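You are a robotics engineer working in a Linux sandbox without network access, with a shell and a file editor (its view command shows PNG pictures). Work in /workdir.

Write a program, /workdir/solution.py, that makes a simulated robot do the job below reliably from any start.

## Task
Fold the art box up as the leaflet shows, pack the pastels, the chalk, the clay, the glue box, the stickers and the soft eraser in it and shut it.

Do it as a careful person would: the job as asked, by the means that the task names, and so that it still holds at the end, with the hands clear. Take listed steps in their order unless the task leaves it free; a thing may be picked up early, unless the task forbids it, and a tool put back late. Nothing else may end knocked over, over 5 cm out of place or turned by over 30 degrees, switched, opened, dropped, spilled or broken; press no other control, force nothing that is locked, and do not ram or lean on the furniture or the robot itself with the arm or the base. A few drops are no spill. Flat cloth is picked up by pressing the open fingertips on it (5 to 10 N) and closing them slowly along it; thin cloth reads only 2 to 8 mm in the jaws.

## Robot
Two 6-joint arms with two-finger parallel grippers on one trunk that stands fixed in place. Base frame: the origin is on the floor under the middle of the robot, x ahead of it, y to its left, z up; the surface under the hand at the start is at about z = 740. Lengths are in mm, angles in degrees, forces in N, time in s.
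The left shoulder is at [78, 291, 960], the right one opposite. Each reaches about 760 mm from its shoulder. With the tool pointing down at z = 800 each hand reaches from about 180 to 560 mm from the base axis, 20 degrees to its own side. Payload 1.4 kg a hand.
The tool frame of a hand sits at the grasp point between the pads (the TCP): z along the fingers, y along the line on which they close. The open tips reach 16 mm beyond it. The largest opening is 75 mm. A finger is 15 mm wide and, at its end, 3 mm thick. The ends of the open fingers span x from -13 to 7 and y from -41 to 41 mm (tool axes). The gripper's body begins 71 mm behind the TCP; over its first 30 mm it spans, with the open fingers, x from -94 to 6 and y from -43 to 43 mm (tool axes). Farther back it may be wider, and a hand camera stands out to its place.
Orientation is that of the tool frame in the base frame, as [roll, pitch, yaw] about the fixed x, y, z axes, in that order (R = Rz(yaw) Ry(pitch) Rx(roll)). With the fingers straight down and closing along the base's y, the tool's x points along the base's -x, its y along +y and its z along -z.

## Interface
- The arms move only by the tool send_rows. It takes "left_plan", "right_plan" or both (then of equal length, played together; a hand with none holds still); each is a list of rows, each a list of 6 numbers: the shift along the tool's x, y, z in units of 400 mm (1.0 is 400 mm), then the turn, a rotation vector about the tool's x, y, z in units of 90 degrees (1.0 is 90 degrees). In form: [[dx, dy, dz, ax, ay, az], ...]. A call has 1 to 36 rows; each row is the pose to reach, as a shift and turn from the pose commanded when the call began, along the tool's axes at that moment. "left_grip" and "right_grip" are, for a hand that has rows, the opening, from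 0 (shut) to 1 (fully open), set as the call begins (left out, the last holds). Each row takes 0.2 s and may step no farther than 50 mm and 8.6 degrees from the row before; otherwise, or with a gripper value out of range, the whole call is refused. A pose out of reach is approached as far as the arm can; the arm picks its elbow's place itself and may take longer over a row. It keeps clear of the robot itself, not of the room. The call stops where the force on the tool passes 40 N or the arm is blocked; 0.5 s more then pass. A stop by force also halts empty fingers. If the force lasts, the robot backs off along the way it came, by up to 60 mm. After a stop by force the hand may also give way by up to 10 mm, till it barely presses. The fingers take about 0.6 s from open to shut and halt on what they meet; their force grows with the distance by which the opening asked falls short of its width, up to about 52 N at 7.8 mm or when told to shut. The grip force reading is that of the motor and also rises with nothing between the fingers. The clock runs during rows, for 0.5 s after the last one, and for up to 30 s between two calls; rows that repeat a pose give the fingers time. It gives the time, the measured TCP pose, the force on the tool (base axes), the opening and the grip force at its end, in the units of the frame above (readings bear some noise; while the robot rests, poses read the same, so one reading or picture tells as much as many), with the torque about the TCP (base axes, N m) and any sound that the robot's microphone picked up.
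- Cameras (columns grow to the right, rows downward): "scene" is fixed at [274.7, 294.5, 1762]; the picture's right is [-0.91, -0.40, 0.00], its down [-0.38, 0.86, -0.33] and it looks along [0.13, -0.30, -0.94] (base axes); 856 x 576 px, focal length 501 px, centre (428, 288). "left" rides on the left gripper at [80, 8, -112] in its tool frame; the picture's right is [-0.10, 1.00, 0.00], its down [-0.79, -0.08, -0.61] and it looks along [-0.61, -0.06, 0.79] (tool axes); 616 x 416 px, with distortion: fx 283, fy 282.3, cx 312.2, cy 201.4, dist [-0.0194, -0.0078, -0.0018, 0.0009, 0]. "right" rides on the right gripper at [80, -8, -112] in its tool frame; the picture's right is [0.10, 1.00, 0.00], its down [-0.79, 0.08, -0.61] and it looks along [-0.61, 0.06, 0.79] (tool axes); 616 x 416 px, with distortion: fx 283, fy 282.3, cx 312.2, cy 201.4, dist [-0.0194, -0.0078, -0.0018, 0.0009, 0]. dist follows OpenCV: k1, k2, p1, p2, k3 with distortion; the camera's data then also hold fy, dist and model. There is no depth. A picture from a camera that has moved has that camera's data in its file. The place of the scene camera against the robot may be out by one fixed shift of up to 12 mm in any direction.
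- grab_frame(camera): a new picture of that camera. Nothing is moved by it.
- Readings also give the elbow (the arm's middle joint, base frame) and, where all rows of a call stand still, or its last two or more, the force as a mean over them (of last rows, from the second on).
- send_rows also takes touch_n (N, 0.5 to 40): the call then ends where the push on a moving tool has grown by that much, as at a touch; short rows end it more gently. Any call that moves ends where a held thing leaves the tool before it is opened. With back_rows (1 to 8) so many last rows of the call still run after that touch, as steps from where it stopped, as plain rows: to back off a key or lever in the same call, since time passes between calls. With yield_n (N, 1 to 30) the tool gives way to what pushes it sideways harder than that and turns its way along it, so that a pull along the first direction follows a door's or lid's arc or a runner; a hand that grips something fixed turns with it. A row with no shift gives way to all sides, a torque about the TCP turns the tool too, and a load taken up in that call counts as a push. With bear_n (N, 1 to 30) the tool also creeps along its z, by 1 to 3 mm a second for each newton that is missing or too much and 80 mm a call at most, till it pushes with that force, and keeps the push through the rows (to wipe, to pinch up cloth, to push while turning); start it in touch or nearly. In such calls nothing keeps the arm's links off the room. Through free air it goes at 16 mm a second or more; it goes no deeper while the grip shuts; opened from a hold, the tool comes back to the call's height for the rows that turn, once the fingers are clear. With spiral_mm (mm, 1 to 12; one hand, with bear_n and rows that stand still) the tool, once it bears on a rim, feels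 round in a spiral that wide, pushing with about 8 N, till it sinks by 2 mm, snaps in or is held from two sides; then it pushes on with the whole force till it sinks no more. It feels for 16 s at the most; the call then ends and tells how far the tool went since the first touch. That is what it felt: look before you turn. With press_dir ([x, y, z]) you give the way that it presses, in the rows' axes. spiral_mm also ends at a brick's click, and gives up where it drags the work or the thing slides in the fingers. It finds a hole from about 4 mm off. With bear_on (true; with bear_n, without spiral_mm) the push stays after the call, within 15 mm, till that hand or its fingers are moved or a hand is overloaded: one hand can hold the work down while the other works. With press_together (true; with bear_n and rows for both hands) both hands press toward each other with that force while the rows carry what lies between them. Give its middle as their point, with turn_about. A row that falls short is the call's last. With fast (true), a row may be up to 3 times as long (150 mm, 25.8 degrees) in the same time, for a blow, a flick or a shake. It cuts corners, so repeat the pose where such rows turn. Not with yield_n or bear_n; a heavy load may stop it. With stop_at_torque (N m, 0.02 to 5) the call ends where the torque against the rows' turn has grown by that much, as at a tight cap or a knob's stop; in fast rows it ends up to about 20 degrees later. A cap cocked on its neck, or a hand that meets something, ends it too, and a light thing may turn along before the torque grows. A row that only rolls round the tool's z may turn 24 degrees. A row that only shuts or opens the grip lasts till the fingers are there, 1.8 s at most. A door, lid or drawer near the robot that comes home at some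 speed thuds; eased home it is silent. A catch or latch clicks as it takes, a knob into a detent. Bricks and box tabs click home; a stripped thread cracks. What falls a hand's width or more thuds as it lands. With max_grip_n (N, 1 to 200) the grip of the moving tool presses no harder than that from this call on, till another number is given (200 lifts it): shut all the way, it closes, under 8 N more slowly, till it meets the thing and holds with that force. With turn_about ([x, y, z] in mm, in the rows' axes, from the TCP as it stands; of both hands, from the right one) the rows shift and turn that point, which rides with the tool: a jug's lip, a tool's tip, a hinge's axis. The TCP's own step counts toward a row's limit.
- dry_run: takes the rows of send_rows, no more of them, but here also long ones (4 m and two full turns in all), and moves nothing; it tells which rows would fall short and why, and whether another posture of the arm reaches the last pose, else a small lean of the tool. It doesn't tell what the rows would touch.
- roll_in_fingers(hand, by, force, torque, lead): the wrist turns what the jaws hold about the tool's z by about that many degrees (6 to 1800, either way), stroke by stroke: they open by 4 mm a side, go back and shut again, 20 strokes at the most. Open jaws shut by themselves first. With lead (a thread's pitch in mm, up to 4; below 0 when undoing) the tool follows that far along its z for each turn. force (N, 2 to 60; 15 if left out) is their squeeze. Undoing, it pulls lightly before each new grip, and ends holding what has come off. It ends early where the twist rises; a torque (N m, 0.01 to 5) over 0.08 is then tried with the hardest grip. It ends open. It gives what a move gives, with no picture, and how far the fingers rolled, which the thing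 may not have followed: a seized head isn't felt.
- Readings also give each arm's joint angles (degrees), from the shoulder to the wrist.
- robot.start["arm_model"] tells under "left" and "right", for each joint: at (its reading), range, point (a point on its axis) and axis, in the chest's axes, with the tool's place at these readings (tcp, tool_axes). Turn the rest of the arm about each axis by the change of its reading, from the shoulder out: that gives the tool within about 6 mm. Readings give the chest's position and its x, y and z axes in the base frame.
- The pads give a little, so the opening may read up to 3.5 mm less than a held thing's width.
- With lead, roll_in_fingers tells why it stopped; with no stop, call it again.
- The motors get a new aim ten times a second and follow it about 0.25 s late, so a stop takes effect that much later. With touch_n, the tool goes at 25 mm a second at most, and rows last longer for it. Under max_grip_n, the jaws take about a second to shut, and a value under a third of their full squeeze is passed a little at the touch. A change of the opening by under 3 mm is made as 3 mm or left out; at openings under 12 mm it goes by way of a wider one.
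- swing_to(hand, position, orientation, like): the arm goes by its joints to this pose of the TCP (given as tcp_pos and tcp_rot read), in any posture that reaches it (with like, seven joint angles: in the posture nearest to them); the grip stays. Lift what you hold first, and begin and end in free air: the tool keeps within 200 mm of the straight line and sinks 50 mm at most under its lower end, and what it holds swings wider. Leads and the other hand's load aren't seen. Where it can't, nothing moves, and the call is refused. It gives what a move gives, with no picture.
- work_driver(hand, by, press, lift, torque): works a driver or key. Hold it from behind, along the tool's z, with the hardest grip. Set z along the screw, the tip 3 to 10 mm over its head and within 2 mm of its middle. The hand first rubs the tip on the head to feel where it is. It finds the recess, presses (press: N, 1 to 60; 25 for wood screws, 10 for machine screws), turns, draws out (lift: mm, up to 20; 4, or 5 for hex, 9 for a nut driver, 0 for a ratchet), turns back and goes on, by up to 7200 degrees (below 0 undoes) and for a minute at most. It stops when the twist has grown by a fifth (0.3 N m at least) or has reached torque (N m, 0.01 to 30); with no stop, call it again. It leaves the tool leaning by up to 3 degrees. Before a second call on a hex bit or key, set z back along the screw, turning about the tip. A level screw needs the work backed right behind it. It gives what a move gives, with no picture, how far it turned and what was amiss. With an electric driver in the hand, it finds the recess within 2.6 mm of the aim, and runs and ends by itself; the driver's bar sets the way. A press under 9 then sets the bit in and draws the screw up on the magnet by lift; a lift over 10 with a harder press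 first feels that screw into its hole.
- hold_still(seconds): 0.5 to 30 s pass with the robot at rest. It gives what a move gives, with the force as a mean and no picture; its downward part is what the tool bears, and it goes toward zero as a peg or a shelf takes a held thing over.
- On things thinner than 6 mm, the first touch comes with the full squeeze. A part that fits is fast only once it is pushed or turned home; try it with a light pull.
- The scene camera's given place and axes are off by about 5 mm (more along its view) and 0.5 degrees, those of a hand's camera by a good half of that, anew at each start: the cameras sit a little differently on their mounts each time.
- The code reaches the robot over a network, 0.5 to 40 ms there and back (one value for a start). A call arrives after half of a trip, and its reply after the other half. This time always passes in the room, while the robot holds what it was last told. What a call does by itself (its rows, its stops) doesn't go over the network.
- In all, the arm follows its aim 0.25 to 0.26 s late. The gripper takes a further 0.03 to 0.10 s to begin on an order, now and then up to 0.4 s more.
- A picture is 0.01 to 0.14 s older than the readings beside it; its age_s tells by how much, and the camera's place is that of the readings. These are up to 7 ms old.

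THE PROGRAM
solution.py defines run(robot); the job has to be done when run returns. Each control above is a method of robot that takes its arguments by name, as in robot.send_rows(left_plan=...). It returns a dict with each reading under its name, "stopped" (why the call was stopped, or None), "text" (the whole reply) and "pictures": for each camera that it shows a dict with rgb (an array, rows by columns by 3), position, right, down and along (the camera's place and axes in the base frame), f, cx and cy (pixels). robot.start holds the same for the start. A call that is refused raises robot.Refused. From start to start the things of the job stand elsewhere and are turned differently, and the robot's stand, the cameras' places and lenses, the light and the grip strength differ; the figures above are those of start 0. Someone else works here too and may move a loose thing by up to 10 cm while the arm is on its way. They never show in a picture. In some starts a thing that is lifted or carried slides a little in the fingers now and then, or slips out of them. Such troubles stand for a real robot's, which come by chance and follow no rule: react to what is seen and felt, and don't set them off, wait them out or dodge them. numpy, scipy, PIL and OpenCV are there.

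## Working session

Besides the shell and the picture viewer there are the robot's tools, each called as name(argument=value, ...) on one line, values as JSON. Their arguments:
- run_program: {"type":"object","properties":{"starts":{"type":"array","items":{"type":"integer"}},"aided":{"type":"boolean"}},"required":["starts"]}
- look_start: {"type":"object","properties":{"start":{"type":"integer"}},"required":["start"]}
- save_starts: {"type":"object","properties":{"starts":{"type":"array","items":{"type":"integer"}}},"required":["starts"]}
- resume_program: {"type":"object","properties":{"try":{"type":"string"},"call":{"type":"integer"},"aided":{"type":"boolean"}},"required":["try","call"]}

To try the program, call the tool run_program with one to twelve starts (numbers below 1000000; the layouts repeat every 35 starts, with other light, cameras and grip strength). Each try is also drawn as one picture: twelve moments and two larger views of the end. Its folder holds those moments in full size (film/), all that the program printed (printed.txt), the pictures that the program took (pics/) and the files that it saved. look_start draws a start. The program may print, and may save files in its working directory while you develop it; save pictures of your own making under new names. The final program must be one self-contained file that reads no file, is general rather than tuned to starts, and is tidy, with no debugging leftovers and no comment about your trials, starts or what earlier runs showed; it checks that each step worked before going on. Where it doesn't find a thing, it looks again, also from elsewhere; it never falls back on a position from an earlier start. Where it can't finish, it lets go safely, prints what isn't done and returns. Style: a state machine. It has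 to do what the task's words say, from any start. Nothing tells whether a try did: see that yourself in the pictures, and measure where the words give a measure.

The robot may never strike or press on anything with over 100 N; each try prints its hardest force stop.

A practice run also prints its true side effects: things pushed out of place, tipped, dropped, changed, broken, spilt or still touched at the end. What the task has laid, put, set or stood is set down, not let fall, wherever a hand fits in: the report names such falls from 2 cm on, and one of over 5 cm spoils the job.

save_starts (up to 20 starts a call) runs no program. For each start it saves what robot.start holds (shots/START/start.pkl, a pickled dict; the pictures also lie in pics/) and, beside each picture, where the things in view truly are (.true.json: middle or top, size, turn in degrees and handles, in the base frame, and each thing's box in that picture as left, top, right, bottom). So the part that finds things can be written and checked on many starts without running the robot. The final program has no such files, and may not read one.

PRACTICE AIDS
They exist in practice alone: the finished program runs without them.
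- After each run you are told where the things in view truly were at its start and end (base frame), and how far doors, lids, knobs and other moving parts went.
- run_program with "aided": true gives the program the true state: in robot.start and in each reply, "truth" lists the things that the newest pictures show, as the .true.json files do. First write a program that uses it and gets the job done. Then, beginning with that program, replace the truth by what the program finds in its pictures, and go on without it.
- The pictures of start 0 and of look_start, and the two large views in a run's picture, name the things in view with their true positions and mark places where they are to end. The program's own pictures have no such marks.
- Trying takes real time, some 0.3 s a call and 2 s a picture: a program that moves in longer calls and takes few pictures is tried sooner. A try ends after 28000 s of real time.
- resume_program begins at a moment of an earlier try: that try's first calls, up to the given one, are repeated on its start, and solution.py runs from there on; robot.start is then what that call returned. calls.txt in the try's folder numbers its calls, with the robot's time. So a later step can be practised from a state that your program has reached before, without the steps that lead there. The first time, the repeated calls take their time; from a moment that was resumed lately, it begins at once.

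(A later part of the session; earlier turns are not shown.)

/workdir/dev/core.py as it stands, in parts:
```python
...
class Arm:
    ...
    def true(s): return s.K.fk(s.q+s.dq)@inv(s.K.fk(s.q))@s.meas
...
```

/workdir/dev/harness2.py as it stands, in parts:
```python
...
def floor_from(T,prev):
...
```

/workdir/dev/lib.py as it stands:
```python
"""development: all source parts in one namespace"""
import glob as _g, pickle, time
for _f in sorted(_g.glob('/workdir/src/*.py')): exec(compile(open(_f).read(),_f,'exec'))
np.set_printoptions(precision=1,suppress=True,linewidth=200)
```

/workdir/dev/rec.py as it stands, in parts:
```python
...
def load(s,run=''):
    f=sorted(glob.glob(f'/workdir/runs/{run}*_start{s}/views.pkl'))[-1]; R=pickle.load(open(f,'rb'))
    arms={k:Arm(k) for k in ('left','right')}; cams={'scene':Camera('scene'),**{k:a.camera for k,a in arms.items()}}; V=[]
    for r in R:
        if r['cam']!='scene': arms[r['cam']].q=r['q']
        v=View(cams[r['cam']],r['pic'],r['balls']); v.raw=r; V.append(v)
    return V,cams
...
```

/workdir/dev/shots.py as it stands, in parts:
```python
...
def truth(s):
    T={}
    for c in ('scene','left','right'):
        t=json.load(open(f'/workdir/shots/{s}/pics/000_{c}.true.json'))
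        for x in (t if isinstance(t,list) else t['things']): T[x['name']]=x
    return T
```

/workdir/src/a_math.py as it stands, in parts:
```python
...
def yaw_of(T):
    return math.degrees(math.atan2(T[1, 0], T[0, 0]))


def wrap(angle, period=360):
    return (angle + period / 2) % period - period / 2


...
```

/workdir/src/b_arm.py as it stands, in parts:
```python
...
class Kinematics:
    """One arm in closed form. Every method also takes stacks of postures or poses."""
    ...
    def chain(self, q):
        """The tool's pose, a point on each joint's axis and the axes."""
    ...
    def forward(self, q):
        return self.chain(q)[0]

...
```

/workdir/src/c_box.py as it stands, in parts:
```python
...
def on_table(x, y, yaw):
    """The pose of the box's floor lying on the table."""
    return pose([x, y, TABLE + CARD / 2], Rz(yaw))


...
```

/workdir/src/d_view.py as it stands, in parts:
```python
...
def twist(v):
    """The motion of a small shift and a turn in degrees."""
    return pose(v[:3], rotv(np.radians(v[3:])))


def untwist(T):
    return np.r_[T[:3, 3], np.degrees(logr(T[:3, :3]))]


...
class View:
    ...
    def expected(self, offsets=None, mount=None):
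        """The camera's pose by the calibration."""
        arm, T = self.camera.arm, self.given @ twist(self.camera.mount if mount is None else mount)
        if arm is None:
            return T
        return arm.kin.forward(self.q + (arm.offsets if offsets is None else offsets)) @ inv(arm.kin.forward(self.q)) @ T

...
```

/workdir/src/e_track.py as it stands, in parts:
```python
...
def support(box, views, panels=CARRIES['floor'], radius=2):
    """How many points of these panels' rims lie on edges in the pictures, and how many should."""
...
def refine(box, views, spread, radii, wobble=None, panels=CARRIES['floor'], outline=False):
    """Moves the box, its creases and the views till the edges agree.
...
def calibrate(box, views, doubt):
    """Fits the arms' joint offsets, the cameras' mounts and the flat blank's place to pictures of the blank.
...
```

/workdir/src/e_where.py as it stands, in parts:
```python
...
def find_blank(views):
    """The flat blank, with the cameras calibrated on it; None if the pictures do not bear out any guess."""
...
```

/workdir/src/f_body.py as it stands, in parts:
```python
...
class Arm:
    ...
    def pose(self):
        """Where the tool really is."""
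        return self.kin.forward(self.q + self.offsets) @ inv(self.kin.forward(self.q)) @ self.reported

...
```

```bash
cd /workdir/dev; cat > v6.py <<'E'
"""offsets fitted with the true blank pose"""
from rec import *
import sys
for s in map(int,sys.argv[1:]):
    A,c=load(s); m=A[0].raw.get('mirror',1); tb=shots.truth(s%35)['art box']; true=Box(on_table(tb['centre'][0],m*tb['centre'][1],tb['yaw'] if m==1 else 180-tb['yaw']))
    box=find_blank(A[:14])
    def err(): return (box.floor[:2,3]-true.floor[:2,3],round(wrap(yaw_of(box.floor)-yaw_of(true.floor)),1))
    print(s,'round',err(),c['left'].arm.offsets,c['right'].arm.offsets,c['scene'].mount)
    for k in range(3):
        box,good=calibrate(box,A,2); print('  ',len(good),len(A),err(),c['left'].arm.offsets,c['left'].mount,c['right'].arm.offsets,c['right'].mount,c['scene'].mount)
E
python3 v6.py 1 14 & (python3 v6.py 0 8 > /tmp/o2); wait; cat /tmp/o2; tail -12 ../runs/039_start2/calls.txt
```

```text
1 round (array([ -6.2, -11.9]), -2.2) [ 2.6 -1.1  0.7 -3.2  1.  -0.9] [-2.1  1.4 -0.5  3.6 -0.2 -0.5] [ 1.4 -6.8 13.8 -0.2  0.6  1.6]
   30 30 (array([ -8.8, -19.8]), -3.3) [ 3.5 -0.2  0.2 -3.5  1.3 -1. ] [-3.1  0.7  0.9 -0.2 -0.2  0.1] [-3.5  0.5  0.7  4.1 -0.2 -1. ] [-1.1 -0.3 -1.8 -0.2 -0.1 -0. ] [  1.  -10.8  15.4  -0.2   0.9   2.6]
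   30 30 (array([ -8.9, -19.8]), -3.3) [ 3.5 -0.2  0.2 -3.5  1.3 -1. ] [-3.1  0.7  0.9 -0.2 -0.2  0.1] [-3.5  0.5  0.7  4.1 -0.2 -1. ] [-1.1 -0.3 -1.8 -0.2 -0.1 -0. ] [  1.2 -10.8  15.5  -0.2   0.9   2.6]
   30 30 (array([ -8.9, -19.9]), -3.3) [ 3.5 -0.2  0.2 -3.5  1.3 -1. ] [-3.1  0.7  0.9 -0.2 -0.2  0.1] [-3.5  0.5  0.7  4.1 -0.2 -1. ] [-1.1 -0.3 -1.8 -0.2 -0.1 -0. ] [  1.2 -10.8  15.5  -0.2   0.9   2.6]
14 round (array([ 5.5, -6.6]), -1.6) [ 1.3 -1.1  0.7 -4.4  0.7  2.8] [-0.5  2.1 -1.5  1.7  1.1  0.6] [-16.9  -2.3  16.6  -0.6   0.5   1.2]
   30 30 (array([  2. , -14.8]), -2.8) [ 2.7 -0.2  0.4 -4.8  1.   2.9] [-0.1  1.9 -1.7 -0.1  0.1  0. ] [-2.1  0.3  0.3  2.3  1.5  0.3] [ 1.8  1.2 -1.  -0.  -0.  -0.1] [-24.9  -6.2  18.9  -0.5   1.    2.3]
   30 30 (array([  2. , -14.9]), -2.8) [ 2.7 -0.1  0.4 -4.8  1.   2.9] [-0.1  1.9 -1.7 -0.1  0.1  0. ] [-2.1  0.3  0.3  2.3  1.5  0.3] [ 1.8  1.2 -1.   0.  -0.  -0.1] [-23.4  -6.2  18.7  -0.5   1.    2.3]
   30 30 (array([  2. , -14.9]), -2.8) [ 2.7 -0.1  0.4 -4.8  1.   2.9] [-0.1  1.9 -1.7 -0.1  0.1  0. ] [-2.1  0.3  0.3  2.3  1.5  0.3] [ 1.8  1.3 -1.   0.  -0.  -0.1] [-23.1  -6.3  18.6  -0.5   0.9   2.3]
0 round (array([ 3.4, -2.8]), -0.5) [ 1.6 -0.7  0.7 -3.3  2.1 -0.9] [-0.9  0.8 -0.5  0.8  0.5  5.6] [-8.9 -6.6 22.  -0.1 -0.   0.8]
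   30 30 (array([ 1. , -9.6]), -1.2) [ 2.1 -0.2 -0.1 -2.8  2.1 -1. ] [-2.1 -0.2  3.   0.  -0.1  0.1] [-1.5  0.3  0.3  1.2  0.9  5.6] [-2.2 -0.5 -3.2 -0.  -0.1  0.3] [ -8.6 -10.2  23.5  -0.1   0.2   1.5]
   30 30 (array([ 1. , -9.6]), -1.2) [ 2.1 -0.2 -0.1 -2.8  2.1 -1. ] [-2.1 -0.2  3.   0.  -0.1  0.1] [-1.5  0.3  0.3  1.2  0.9  5.6] [-2.2 -0.5 -3.2 -0.  -0.1  0.3] [ -8.6 -10.2  23.5  -0.1   0.2   1.5]
   30 30 (array([ 1. , -9.6]), -1.2) [ 2.1 -0.2 -0.1 -2.8  2.1 -1. ] [-2.1 -0.2  3.   0.  -0.1  0.1] [-1.5  0.3  0.3  1.2  0.9  5.6] [-2.2 -0.5 -3.2 -0.  -0.1  0.3] [ -8.6 -10.2  23.5  -0.1   0.2   1.5]
8 round (array([7.2, 6.7]), 0.7) [-0.9 -0.2  0.1 -0.9 -0.1 -1. ] [ 0.2 -1.4  1.2 -5.3 -3.8 -0.8] [ 5.7  1.3  6.  -0.3 -0.6 -0.6]
   30 30 (array([ 8.6, 11.5]), 1.6) [-1.8  0.2  0.  -0.9  0.2 -1. ] [ 0.1 -0.8 -3.  -0.2 -0.1 -0.1] [ 0.5  0.2 -0.2 -5.  -3.8 -1.4] [ 0.2  2.2  2.6 -0.1 -0.  -0.1] [19.5 -0.2 13.  -0.3 -1.5 -0.8]
   30 30 (array([ 8.6, 11.5]), 1.7) [-1.8  0.3  0.  -0.9  0.2 -1. ] [ 0.1 -0.8 -3.  -0.2 -0.1 -0.1] [ 0.5  0.2 -0.2 -5.  -3.8 -1.4] [ 0.2  2.3  2.6 -0.1 -0.  -0.1] [19.7 -0.1 13.2 -0.3 -1.5 -0.8]
   30 30 (array([ 8.6, 11.5]), 1.7) [-1.8  0.3  0.  -0.9  0.2 -1. ] [ 0.1 -0.8 -3.  -0.2 -0.1 -0.1] [ 0.5  0.2 -0.2 -5.  -3.8 -1.4] [ 0.2  2.3  2.6 -0.1 -0.  -0.1] [19.7 -0.1 13.2 -0.3 -1.5 -0.8]
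31 51.6 s send_rows
32 51.6 s grab_frame
33 56.8 s send_rows
34 56.8 s grab_frame
35 59.4 s send_rows
36 59.4 s grab_frame
37 62.4 s send_rows
38 62.4 s grab_frame
39 63.6 s send_rows
40 65.1 s send_rows
41 65.1 s grab_frame
42 67.8 s send_rows
```

View /workdir/runs/039_start2/film.png

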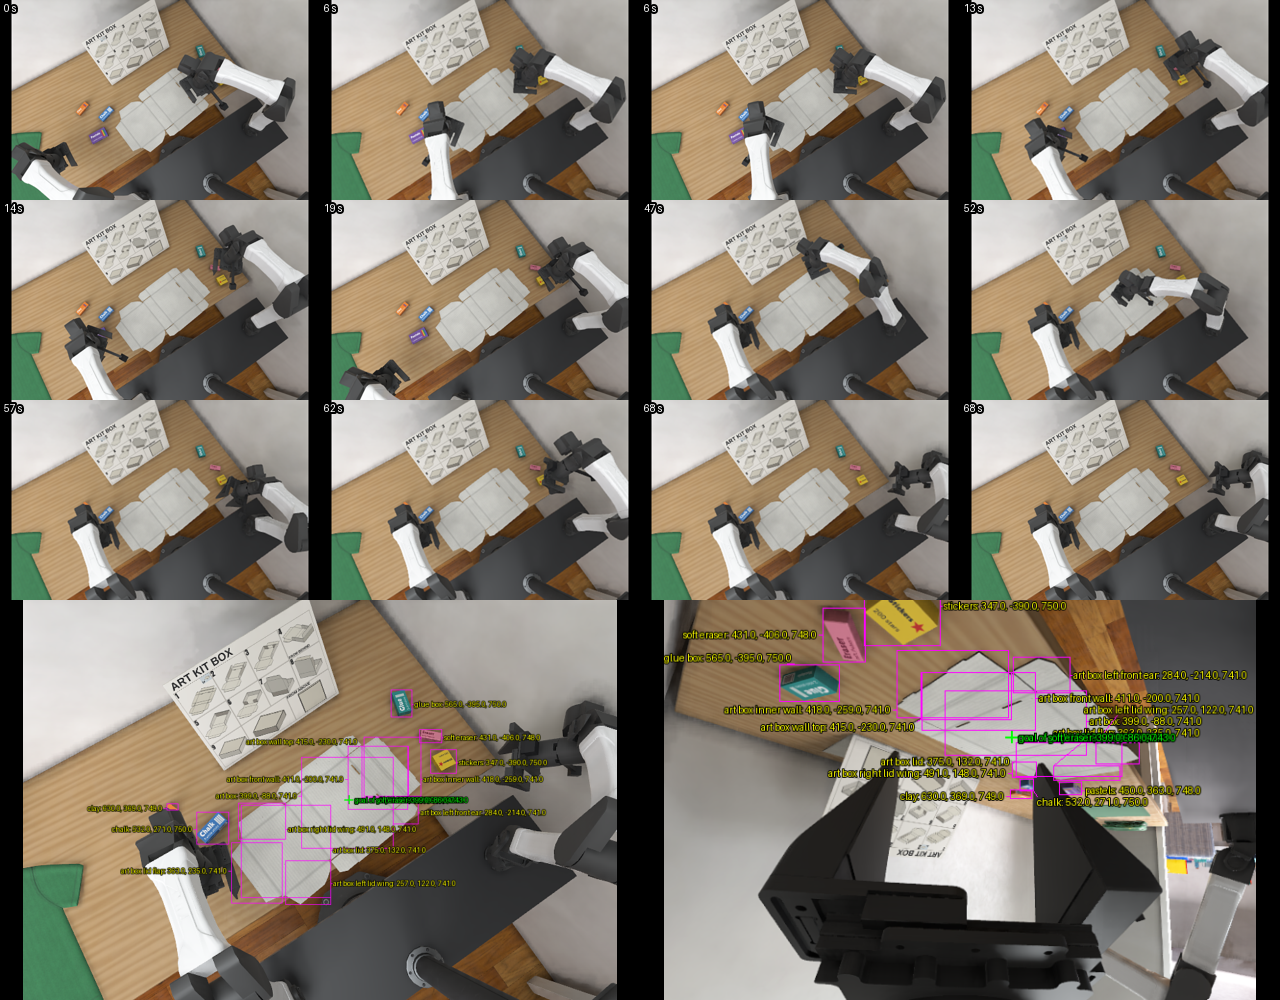

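```bash
cd /workdir/dev; cat > v7.py <<'E'
"""sightings of the blank with its true pose -> /tmp/sight_S.pkl"""
from rec import *
from harness2 import floor_from,mirror_truth
import sys
for s in map(int,sys.argv[1:]):
    A,c=load(s); m=A[0].raw.get('mirror',1); T={}
    for v in A: T.update({t['name']:t for t in v.raw['truth']})
    true=floor_from(T,None); box=find_blank(A[:14]); box,good=calibrate(box,A,2); out=[]
    for v in A:
        v.pose=v.expected(); fit=refine(box,[v],{},(9,6,4,2,2),np.repeat([20,3],3),outline=True); f,n=support(box,[v],radius=1)
        out.append(dict(cam=v.camera.name,q=v.q,given=v.given,seen=inv(box.floor)@v.pose,info=fit.information[6:,6:],f=f,n=n,arms=v.raw['arms']))
    pickle.dump(dict(true=true,views=out),open(f'/tmp/sight_{s}.pkl','wb'))
E
python3 v7.py 1 14 25 & python3 v7.py 0 8; wait
cat > v8.py <<'E'
from lib import *
for s in (1,14):
    d=pickle.load(open(f'/tmp/sight_{s}.pkl','rb')); print(s)
    for cam in ('left','right','scene'):
        for v in d['views']:
            if v['cam']!=cam: continue
            C=d['true']@v['seen']; sd=np.sqrt(np.diag(np.linalg.inv(v['info']+1e-4*np.eye(6))))
            if cam=='scene': print(cam,untwist(inv(v['given'])@C),sd); continue
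            if sd[:3].max()>1.5: continue
            R=v['arms'][cam][1]; E=inv(R)@C@inv(v['given'])@R
            print(cam[0],v['q'].round(),'tool',untwist(E),'base',R[:3,:3]@untwist(E)[:3],R[:3,:3]@untwist(E)[3:],sd[:3].max().round(1))
E
python3 v8.py
```

```text
1
l [ 48.  51.  56.  59. 125.  93.] tool [ 5.7 -7.5 -8.1  3.3 -1.3 -0.4] base [ -2.2 -10.9   5.4] [-1.  -3.2 -1.1] 1.1
l [ 25. -13. 148.  14.  73. -79.] tool [-9.5  0.9 -3.9 -3.6  0.4  2.6] base [-4.1 -6.4  6.9] [-0.2 -4.4 -0.7] 1.5
r [ 1. 20. 88. 85. 92. -9.] tool [-0.5 -2.1 -6.7 -1.1  4.3 -0.4] base [ 2.4 -1.8  6.4] [0.4 4.4 0.1] 1.4
r [-14.  -9. 149.  30.  57.  30.] tool [ 1.1 -1.2  3.9  1.8  3.2  2.3] base [-0.5  1.9 -3.7] [1.1 4.3 0.1] 1.0
r [ 50.  31.  85.  50.  97. 103.] tool [-19.7 -12.4   9.9   5.5  -1.7  -1.1] base [  4.5 -22.2 -11.4] [-4.9  3.3  0.3] 0.9
scene [ 3.9 -1.7 12.4 -0.2  0.1 -0.2] [14.7 11.9  3.   0.6  0.7  0.2]
scene [ 2.9 -4.5 11.7 -0.3  0.1 -0.2] [ 8.3 10.2  2.3  0.5  0.4  0.1]
scene [ 3.2 -3.9 11.8 -0.3  0.1 -0.2] [ 8.2 10.2  2.3  0.5  0.4  0.1]
scene [ 2.9 -3.2 11.9 -0.3  0.1 -0.2] [ 8.7 10.7  2.7  0.5  0.4  0.1]
14
l [ -2.  21. 121.  55.  49.  17.] tool [-0.9  4.6  5.6 -0.2 -4.2  0.6] base [-2.7 -0.2 -6.8] [ 2.1 -3.3  1.6] 0.8
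l [  6. -29. 149.  45.  56. -37.] tool [-3.2 -1.9 -1.5 -3.7 -2.8 -0.4] base [ 0.3 -2.1  3.4] [ 0.1 -3.5  3. ] 1.4
l [  4.   5. 125.  30.  64. -95.] tool [-6.   0.  -7.9 -4.5  1.4 -0.8] base [-4.  -1.6  9. ] [-0.2 -3.8  2.9] 1.4
l [ 54.  -4. 133.  41. 102.  36.] tool [ -0.1 -17.5  -3.5   1.5  -4.3  -3.7] base [ -5.8 -16.7   2.2] [-3.6 -3.7  2.9] 1.0
r [ 14.  46.  62.  61.  72. -50.] tool [ 6.4  0.4  0.6 -1.2  3.2  0.8] base [-2.8 -5.  -2.8] [-2.3  2.6 -0.2] 1.1
scene [-0.1  3.4 11.  -0.7 -0.  -0.1] [17.  16.8  7.7  0.5  0.5  0.3]
scene [-0.7  5.6 11.7 -0.6 -0.   0. ] [13.  16.7  7.4  0.5  0.4  0.3]
scene [ 2.3  6.  14.4 -0.6 -0.1  0.1] [15.  17.1  7.   0.5  0.5  0.3]
scene [-2.   8.7 13.7 -0.5  0.   0.1] [12.4 15.9  6.7  0.5  0.4  0.3]
```

```bash
cd /workdir/dev; cat > v9.py <<'E'
from lib import *
np.set_printoptions(precision=1,suppress=True,linewidth=220)
def model(kind,kin,v,x):
    q=v['q']; F=kin.forward(q); off,mount,ex=x[:6],x[6:12],x[12:]; C=v['given']@twist(mount); G=kin.forward(q+off)
    if kind=='A': return G@inv(F)@C
    if kind=='base': return pose(ex[:3])@G@inv(F)@C
    if kind=='base6': return pose(kin.base)@twist(ex[:6])@pose(-kin.base)@G@inv(F)@C
    if kind=='tool': return G@twist(np.r_[ex[:3],0,0,0])@inv(F)@C
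    if kind=='tcp':
        H=kin.forward(q+off*[1,1,1,0,0,0]); return pose(H[:3,3],G[:3,:3])@inv(F)@C
    if kind=='gain': return kin.forward(q+off+ex[:6]*(q-[0,20,90,60,90,0])/100)@inv(F)@C
for s in (1,14,0,8,25):
    d=pickle.load(open(f'/tmp/sight_{s}.pkl','rb')); names=('left','right') if s!=8 else ('left','right')
    for cam in names:
        V=[v for v in d['views'] if v['cam']==cam and v['f']>.65*v['n']]; kin=Kinematics(cam)
        for v in V: v['root']=np.linalg.cholesky(np.linalg.inv(np.linalg.inv(v['info']+1e-4*np.eye(6))+np.diag(np.repeat([1,.25],3)**2))).T
        for kind,n in (('A',0),('base',3),('base6',6),('tool',3),('tcp',0),('gain',6)):
            sig=np.r_[np.full(6,4),np.repeat([2,.3],3),np.full(n,20)]
            if kind=='base6': sig[-3:]=1
            if kind=='gain': sig[-6:]=3
            def f(x): return np.r_[np.concatenate([v['root']@untwist(inv(d['true']@v['seen'])@model(kind,kin,v,x)) for v in V]),x/sig]
            r=optimize.least_squares(f,np.zeros(12+n)); print(s,cam[0],f'{kind:5}',len(V),round(2*r.cost),r.x[:6],r.x[6:12],r.x[12:])
E
python3 v9.py
```

```text
1 l A     13 263 [ 1.2 -1.8  3.1 -4.6  1.3 -0.5] [-2.3  1.3 -1.8 -0.3 -0.2  0. ] []
1 l base  13 53 [ 0.4  0.1  0.4 -4.   1.3 -1.1] [-3.2  0.5  1.3 -0.1 -0.2  0.1] [-13.3  -1.1   3.3]
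1 l base6 13 31 [ 0.6  0.5  0.2 -3.7  1.1 -0.9] [-3.1  0.6  2.  -0.  -0.2  0.1] [-13.2  -0.    1.3   0.2  -0.7  -0. ]
1 l tool  13 261 [ 1.2 -1.8  3.1 -4.6  1.3 -0.6] [-0.   0.1 -0.1 -0.3 -0.1 -0. ] [ 0.3 -2.6 -2.4]
1 l tcp   13 212 [ 0.9  0.2 -0.4 -3.3  1.4 -0.8] [-1.1  1.  -0.  -0.2 -0.1 -0. ] []
1 l gain  13 135 [ 1.  -2.7  3.2 -4.1  1.5 -0.5] [-2.5  0.2  1.1 -0.1 -0.3 -0. ] [ 1.   2.1 -0.6 -1.  -0.  -0.1]
1 r A     13 702 [-1.3  2.5 -3.2  5.5 -0.2 -1.7] [-0.  -3.   7.7  0.1 -0.1 -0.1] []
1 r base  13 77 [-0.6  0.2  0.5  4.6 -0.2 -1.1] [-1.6  1.1 -3.7 -0.3 -0.1  0. ] [20.3  1.5 -4.4]
1 r base6 13 36 [-0.3  0.2  0.6  4.7 -0.7 -0.8] [-2.2  0.8 -2.5 -0.1 -0.1  0.1] [20.8  0.1 -4.8 -0.6 -0.7 -0. ]
1 r tool  13 682 [-1.3  2.3 -3.3  5.7 -0.2 -1.7] [ 0.1 -0.1  0.2  0.  -0.1 -0.1] [-2.6  0.1  9.3]
1 r tcp   13 750 [-1.5  0.6  0.6  4.  -0.3 -2. ] [-0.1 -2.3  0.5 -0.3 -0.1 -0.1] []
1 r gain  13 459 [-0.8  2.8 -3.3  4.9 -0.4 -1.7] [-0.8 -3.4  4.1 -0.1 -0.2 -0.1] [-2.3 -2.6 -0.6 -2.   0.2 -0. ]
14 l A     13 533 [ 1.1 -2.2  3.5 -5.7  1.1  3.8] [ 1.   2.1 -6.6 -0.3  0.1 -0. ] []
14 l base  13 82 [-0.1  0.3  0.8 -5.6  1.   2.8] [-0.2  1.9 -1.2 -0.1  0.1  0.1] [-18.   -2.    3.8]
14 l base6 13 35 [-0.1  0.6  0.5 -5.2  0.6  3. ] [ 0.2  1.9 -0.5  0.   0.1  0. ] [-18.6  -1.6   1.2   0.4  -0.9   0. ]
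14 l tool  13 519 [ 1.2 -2.1  3.6 -5.9  1.1  3.8] [-0.  -0.  -0.1 -0.3  0.1  0. ] [ 2.2  1.4 -7.7]
14 l tcp   13 463 [ 0.9  0.4 -0.7 -4.4  1.5  3.6] [ 0.1 -0.4 -1.8 -0.3 -0.  -0.1] []
14 l gain  13 315 [ 0.5 -3.1  3.7 -4.9  1.   3.6] [-0.2  0.5 -1.6 -0.   0.2  0.1] [ 1.8  3.3 -0.2 -1.3 -0.5  0.2]
14 r A     13 274 [-0.1  1.4 -1.7  3.   1.5 -0.3] [ 1.5  0.6  3.2  0.1  0.  -0.1] []
14 r base  13 53 [0.5 0.1 0.4 2.5 1.5 0.3] [ 1.6  1.6 -2.3 -0.   0.  -0.1] [12.6  0.1 -1.8]
14 r base6 13 29 [0.6 0.9 0.2 2.6 1.3 0.5] [ 1.5  1.3 -2.1  0.  -0.  -0.1] [12.4 -0.9 -2.9  0.  -0.9  0. ]
14 r tool  13 271 [-0.2  1.3 -1.7  3.   1.5 -0.4] [ 0.   0.   0.1  0.1 -0.  -0.1] [-2.4  2.   2.5]
14 r tcp   13 333 [-0.8  0.2  0.5  2.1  1.  -0.8] [ 1.9  0.9 -0.   0.1 -0.3 -0.3] []
14 r gain  13 180 [ 0.   1.3 -1.7  2.8  1.5 -0.4] [ 1.7 -0.1  2.6  0.2  0.1 -0.1] [-1.1 -1.6 -0.8 -2.6  1.4 -0.4]
0 l A     13 195 [ 1.4 -1.6  2.1 -3.5  2.1 -0.3] [-2.5 -0.6  1.1 -0.   0.   0.2] []
0 l base  13 37 [ 0.3  0.  -0.1 -2.9  2.2 -1.2] [-2.  -0.1  3.   0.  -0.1  0.1] [-11.8  -5.4   0.7]
0 l base6 13 30 [ 0.3  0.2 -0.2 -2.8  2.1 -1.1] [-1.9  0.1  3.2  0.1 -0.1  0.1] [-11.8  -5.1  -0.1   0.1  -0.3  -0. ]
0 l tool  13 193 [ 1.3 -1.6  2.1 -3.5  2.1 -0.4] [-0.1 -0.1  0.  -0.   0.1  0.1] [ 0.  -2.9  1.4]
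0 l tcp   13 234 [ 0.7  0.2 -0.8 -2.6  2.1 -0.9] [-1.2 -0.3  2.2  0.   0.1  0.2] []
0 l gain  13 143 [ 1.2 -2.2  2.3 -3.3  2.1 -0.4] [-2.5 -1.2  3.1  0.1  0.   0.2] [ 0.6  1.3 -0.4 -0.5 -0.9 -0. ]
0 r A     13 118 [-0.6  1.  -0.6  1.3  0.8  5.1] [-2.  -1.2 -2.5 -0.  -0.   0.1] []
0 r base  13 49 [-0.1  0.1  0.8  0.8  0.9  5.5] [-2.6 -0.3 -4.  -0.1 -0.   0.2] [ 6.9 -1.2  0.3]
0 r base6 13 29 [0.  0.6 0.8 1.1 0.5 5.8] [-3.  -0.2 -3.3 -0.  -0.1  0.2] [ 7.3 -2.5 -1.1 -0.2 -0.9  0. ]
0 r tool  13 115 [-0.6  1.  -0.6  1.3  0.8  5.2] [-0.   0.  -0.1 -0.   0.   0.1] [ 2.4 -2.5 -1.4]
0 r tcp   13 128 [-1.   0.5  0.2  1.1  0.7  5. ] [ 1.2 -1.5 -3.8 -0.1 -0.  -0. ] []
0 r gain  13 72 [-0.4  1.  -0.6  1.1  0.7  5.1] [-2.1 -1.1 -2.9  0.  -0.1  0.1] [-1.  -0.6 -0.3 -1.6  0.2  0.2]
8 l A     13 51 [ 0.1  0.   0.6 -1.1  0.2 -0.9] [ 0.1 -0.5 -4.4 -0.3 -0.1 -0.1] []
8 l base  13 45 [-0.   0.2  0.4 -1.2  0.2 -1.1] [ 0.2 -0.7 -3.4 -0.2 -0.1 -0.1] [-2.1 -0.8  1.1]
8 l base6 13 25 [ 0.   0.5  0.4 -1.1  0.  -1. ] [ 0.9 -0.1 -2.4 -0.1 -0.1 -0.1] [-3.1 -0.6  0.2  0.2 -0.7 -0. ]
8 l tool  13 46 [ 0.1  0.   0.6 -1.2  0.2 -0.9] [ 0.  -0.  -0.1 -0.3 -0.1 -0.1] [ 3.2  0.4 -3.6]
8 l tcp   13 45 [ 0.1  0.5 -0.2 -1.   0.3 -0.9] [ 1.1 -0.7 -3.7 -0.2 -0.1 -0.1] []
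8 l gain  13 38 [ 0.1 -0.3  0.6 -0.9  0.3 -0.9] [ 0.1 -0.9 -3.1 -0.2 -0.1 -0.1] [ 0.2  0.9 -0.2 -0.8 -0.1  0.1]
8 r A     13 481 [ 0.  -2.1  3.9 -6.7 -3.6 -0.3] [ 0.8  1.8 -3.5 -0.3 -0.  -0.1] []
8 r base  13 46 [-1.5  0.4 -0.3 -5.2 -3.8 -1.6] [-0.   2.5  3.  -0.1 -0.  -0. ] [-23.3   1.1   1.4]
8 r base6 13 32 [-1.3  0.4 -0.4 -5.  -4.1 -1.4] [-0.3  2.1  3.3  0.   0.1  0. ] [-23.1   0.6   0.4  -0.3  -0.4  -0.1]
8 r tool  13 476 [ 0.  -2.1  3.9 -6.9 -3.6 -0.4] [-0.   0.  -0.1 -0.3 -0.  -0.1] [ 0.7  0.9 -4.7]
8 r tcp   13 567 [ 1.3 -0.3 -1.  -4.2 -2.8  0.9] [ 1.8  0.2  1.1 -0.1  0.1 -0. ] []
8 r gain  13 289 [-0.6 -3.6  4.6 -6.1 -3.7 -0.5] [ 1.6  1.1  2.5 -0.1  0.  -0.1] [ 1.7  2.3 -0.6  0.  -2.   0.2]
25 l A     12 96 [ 0.1  0.4 -0.3 -0.2  0.7 -2.6] [-1.7  4.6  0.4 -0.1  0.2  0.3] []
25 l base  12 90 [-0.1  0.6  0.1 -0.7  0.7 -2.8] [-1.6  4.5 -0.1 -0.1  0.2  0.2] [-0.5 -2.   2.4]
25 l base6 12 34 [ 0.1  1.3  0.2 -0.7  0.4 -2.4] [-0.9  4.8  0.5 -0.   0.2  0.2] [-0.2 -1.1  0.4  0.2 -1.3 -0. ]
25 l tool  12 89 [ 0.1  0.4 -0.3 -0.3  0.6 -2.7] [-0.   0.1  0.  -0.1  0.2  0.2] [-4.  -2.3 -2.9]
25 l tcp   12 79 [-0.1  0.5 -0.4 -0.2  0.8 -2.9] [ 0.9  4.3  0.  -0.1  0.1  0.1] []
25 l gain  12 71 [ 0.2  0.  -0.3 -0.1  0.7 -2.6] [-1.4  3.7  1.8  0.   0.1  0.2] [-0.2  1.  -0.3 -1.4 -0.4 -0.2]
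25 r A     13 40 [-0.  -0.4  1.2 -1.8  0.6  2.6] [-1.8  0.6  0.1 -0.5  0.   0.1] []
25 r base  13 34 [-0.  -0.3  0.6 -1.4  0.5  2.6] [-1.6  0.8  0.6 -0.4 -0.   0.1] [-1.6 -0.7 -1.8]
25 r base6 13 26 [ 0.   0.1  0.5 -1.3  0.4  2.7] [-1.8  0.9  1.1 -0.4 -0.   0.1] [-1.9 -1.4 -2.3 -0.1 -0.5  0. ]
25 r tool  13 39 [-0.  -0.4  1.2 -1.8  0.6  2.7] [-0.   0.   0.  -0.5  0.1  0.1] [-0.7 -2.  -0.3]
25 r tcp   13 36 [-0.2  0.3 -0.1 -1.3  0.6  2.5] [-0.5  0.8  1.8 -0.4  0.1  0.1] []
25 r gain  13 23 [-0.  -0.7  1.4 -1.7  0.5  2.5] [-1.8  0.1  1.2 -0.4 -0.   0.1] [ 0.   0.1 -0.8 -1.1 -0.4 -0.2]
```

```bash
cd /workdir/dev; cat > v9.py <<'E'
from lib import *
np.set_printoptions(precision=1,suppress=True,linewidth=220)
HOME=np.array([10,25,90,65,90,10.])
def torque(kin,q):
    T,P,A=kin.chain(q); M=[((P[1]+P[2])/2,1.3),((P[2]+P[3])/2,1.2),(P[4],.7),(app(T,[-40,0,-100]),.7)]; first=[0,0,1,2,2,3]
    return np.array([sum(np.cross(A[j],(p-P[j])/1000)@[0,0,-9.8*m] for p,m in M[first[j]:]) for j in range(6)])
def model(kind,kin,v,x):
    q=v['q']; F=kin.forward(q); off,mount,sh,ex=x[:6],x[6:12],x[12:15],x[15:]; C=v['given']@twist(mount)
    S=pose(sh-(kin.forward(HOME+off)-kin.forward(HOME))[:3,3]); h=kin.forward(HOME)[:3,3]
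    if 'sag' in kind: off=off+(v['tau']-TH)*np.r_[0,ex[0],ex[0],ex[1],ex[1],ex[1]]/10
    if 'lash' in kind: off=off+(np.sign(v['tau'])-np.sign(TH))*np.r_[0,0,0,0,ex[1],ex[1]]
    G=kin.forward(q+off)
    if 'tilt' in kind: S=pose(h)@twist([0,0,0,ex[2],ex[3],0])@pose(-h)@S
    return S@G@inv(F)@C
tot={}
for s in (1,14,0,8,25):
    d=pickle.load(open(f'/tmp/sight_{s}.pkl','rb'))
    for cam in ('left','right'):
        V=[v for v in d['views'] if v['cam']==cam and v['f']>.65*v['n']]; kin=Kinematics(cam); TH=torque(kin,HOME)
        for v in V: v['tau']=torque(kin,v['q']); v['root']=np.linalg.cholesky(np.linalg.inv(np.linalg.inv(v['info']+1e-4*np.eye(6))+np.diag(np.repeat([1,.25],3)**2))).T
        for kind in ('plain','tilt','sag','sagtilt','lashtilt'):
            sig=np.r_[np.full(6,4),np.repeat([2,.3],3),10,10,10,3,10,1,1]
            def f(x): return np.r_[np.concatenate([v['root']@untwist(inv(d['true']@v['seen'])@model(kind,kin,v,x)) for v in V]),x/sig]
            r=optimize.least_squares(f,np.zeros(19)); tot[kind]=tot.get(kind,0)+2*r.cost
            if kind in('tilt','sag','sagtilt'): print(s,cam[0],f'{kind:7}',round(2*r.cost),r.x[:6],r.x[12:15],r.x[15:])
print(tot)
E
python3 v9.py
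```

```text
1 l tilt    30 [ 0.6  0.5  0.2 -3.7  1.1 -0.9] [ 1.2 -2.1 -0.6] [-0.   0.   0.2 -0.7]
1 l sag     33 [ 0.6 -0.4  0.6 -3.8  1.4 -1. ] [ 1.4 -2.3 -0.2] [0.8 5.5 0.  0. ]
1 l sagtilt 20 [ 0.7  0.3  0.5 -3.8  1.3 -0.8] [ 1.4 -2.5 -0.1] [ 0.7  5.5 -0.1 -0.7]
1 r tilt    35 [-0.4  0.2  0.6  4.7 -0.7 -0.8] [-1.1 -4.8 -0.3] [ 0.   0.  -0.6 -0.7]
1 r sag     49 [-0.6 -0.2  0.7  4.7 -0.2 -1.1] [-0.1 -4.7 -1.7] [0.9 8.  0.  0. ]
1 r sagtilt 21 [-0.4  0.   0.7  4.8 -0.6 -0.8] [-0.4 -4.2  0.2] [ 0.7  6.5 -0.4 -0.7]
14 l tilt    35 [-0.1  0.6  0.5 -5.2  0.6  3. ] [ 1.1 -4.7 -2.2] [-0.   0.   0.4 -0.9]
14 l sag     45 [-0.  -0.3  0.9 -5.2  1.   2.9] [ 1.6 -4.3 -1.9] [1.  7.4 0.  0. ]
14 l sagtilt 20 [ 0.   0.4  0.6 -5.1  0.7  3.1] [ 1.4 -4.8 -1. ] [ 0.6  6.4  0.2 -0.9]
14 r tilt    28 [0.6 0.9 0.2 2.6 1.3 0.5] [ 0.6 -2.9 -1.1] [-0.  -0.   0.  -0.9]
14 r sag     41 [ 0.4 -0.2  0.6  2.5  1.5  0.2] [ 0.5 -3.1 -0.3] [0.7 5.2 0.  0. ]
14 r sagtilt 17 [0.5 0.7 0.4 2.5 1.3 0.4] [ 0.9 -2.9  0.2] [ 0.5  6.1  0.1 -0.9]
0 l tilt    30 [ 0.4  0.2 -0.2 -2.8  2.1 -1.1] [ 1.6 -2.7 -0.6] [ 0.   0.   0.1 -0.3]
0 l sag     24 [ 0.4 -0.4 -0.1 -2.7  2.2 -1.2] [ 2.  -3.  -0.5] [0.7 4.  0.  0. ]
0 l sagtilt 18 [ 0.4 -0.1 -0.2 -2.7  2.1 -1.1] [ 2.1 -3.1 -0.4] [ 0.7  5.  -0.  -0.4]
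0 r tilt    29 [0.  0.5 0.8 1.1 0.5 5.8] [-0.3 -0.9 -1.6] [-0.   0.  -0.2 -0.9]
0 r sag     37 [-0.2 -0.2  0.9  0.9  0.9  5.4] [ 0.4 -1.4 -1.7] [0.5 6.  0.  0. ]
0 r sagtilt 18 [-0.   0.4  0.8  1.1  0.5  5.7] [ 0.2 -0.8 -0.8] [ 0.4  6.2 -0.1 -0.9]
8 l tilt    25 [ 0.   0.5  0.4 -1.1  0.  -1. ] [-0.2 -0.2 -1.2] [ 0.  -0.   0.2 -0.7]
8 l sag     33 [ 0.  -0.1  0.3 -0.8  0.3 -1. ] [ 0.5 -0.1 -1.7] [0.7 5.3 0.  0. ]
8 l sagtilt 16 [ 0.1  0.4  0.2 -0.8  0.2 -0.9] [-0.  -0.4 -0.6] [ 0.6  5.9  0.  -0.7]
8 r tilt    31 [-1.4  0.5 -0.4 -5.  -4.1 -1.4] [-0.6  5.9 -0.3] [-0.  -0.  -0.3 -0.4]
8 r sag     32 [-1.5 -0.2 -0.4 -4.7 -3.8 -1.6] [-0.4  6.2 -0.4] [0.6 4.9 0.  0. ]
8 r sagtilt 23 [-1.4  0.1 -0.5 -4.6 -3.9 -1.4] [-0.3  6.3  0.4] [ 0.5  4.3 -0.1 -0.5]
25 l tilt    34 [ 0.1  1.3  0.3 -0.7  0.4 -2.4] [ 1.6  1.1 -0.7] [-0.  -0.   0.2 -1.3]
25 l sag     57 [ 0.  -0.2  0.4 -0.7  0.7 -2.7] [2.2 1.6 0.5] [0.9 8.9 0.  0. ]
25 l sagtilt 20 [ 0.2  1.1  0.3 -0.8  0.6 -2.4] [2.1 0.9 0.4] [ 0.5  7.3 -0.1 -1.2]
25 r tilt    26 [ 0.   0.1  0.5 -1.3  0.4  2.7] [ 1.5  0.4 -2.9] [ 0.   0.  -0.1 -0.5]
25 r sag     22 [ 0.1 -0.8  0.7 -1.1  0.5  2.7] [ 2.   0.3 -2.3] [0.7 6.1 0.  0. ]
25 r sagtilt 15 [ 0.1 -0.3  0.5 -0.9  0.4  2.8] [ 1.8  0.5 -1.8] [ 0.7  6.1 -0.  -0.5]
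{'plain': np.float64(563.5536768842992), 'tilt': np.float64(303.19507320472655), 'sag': np.float64(372.67297552960076), 'sagtilt': np.float64(189.16524582521606), 'lashtilt': np.float64(291.4750756567558)}
```

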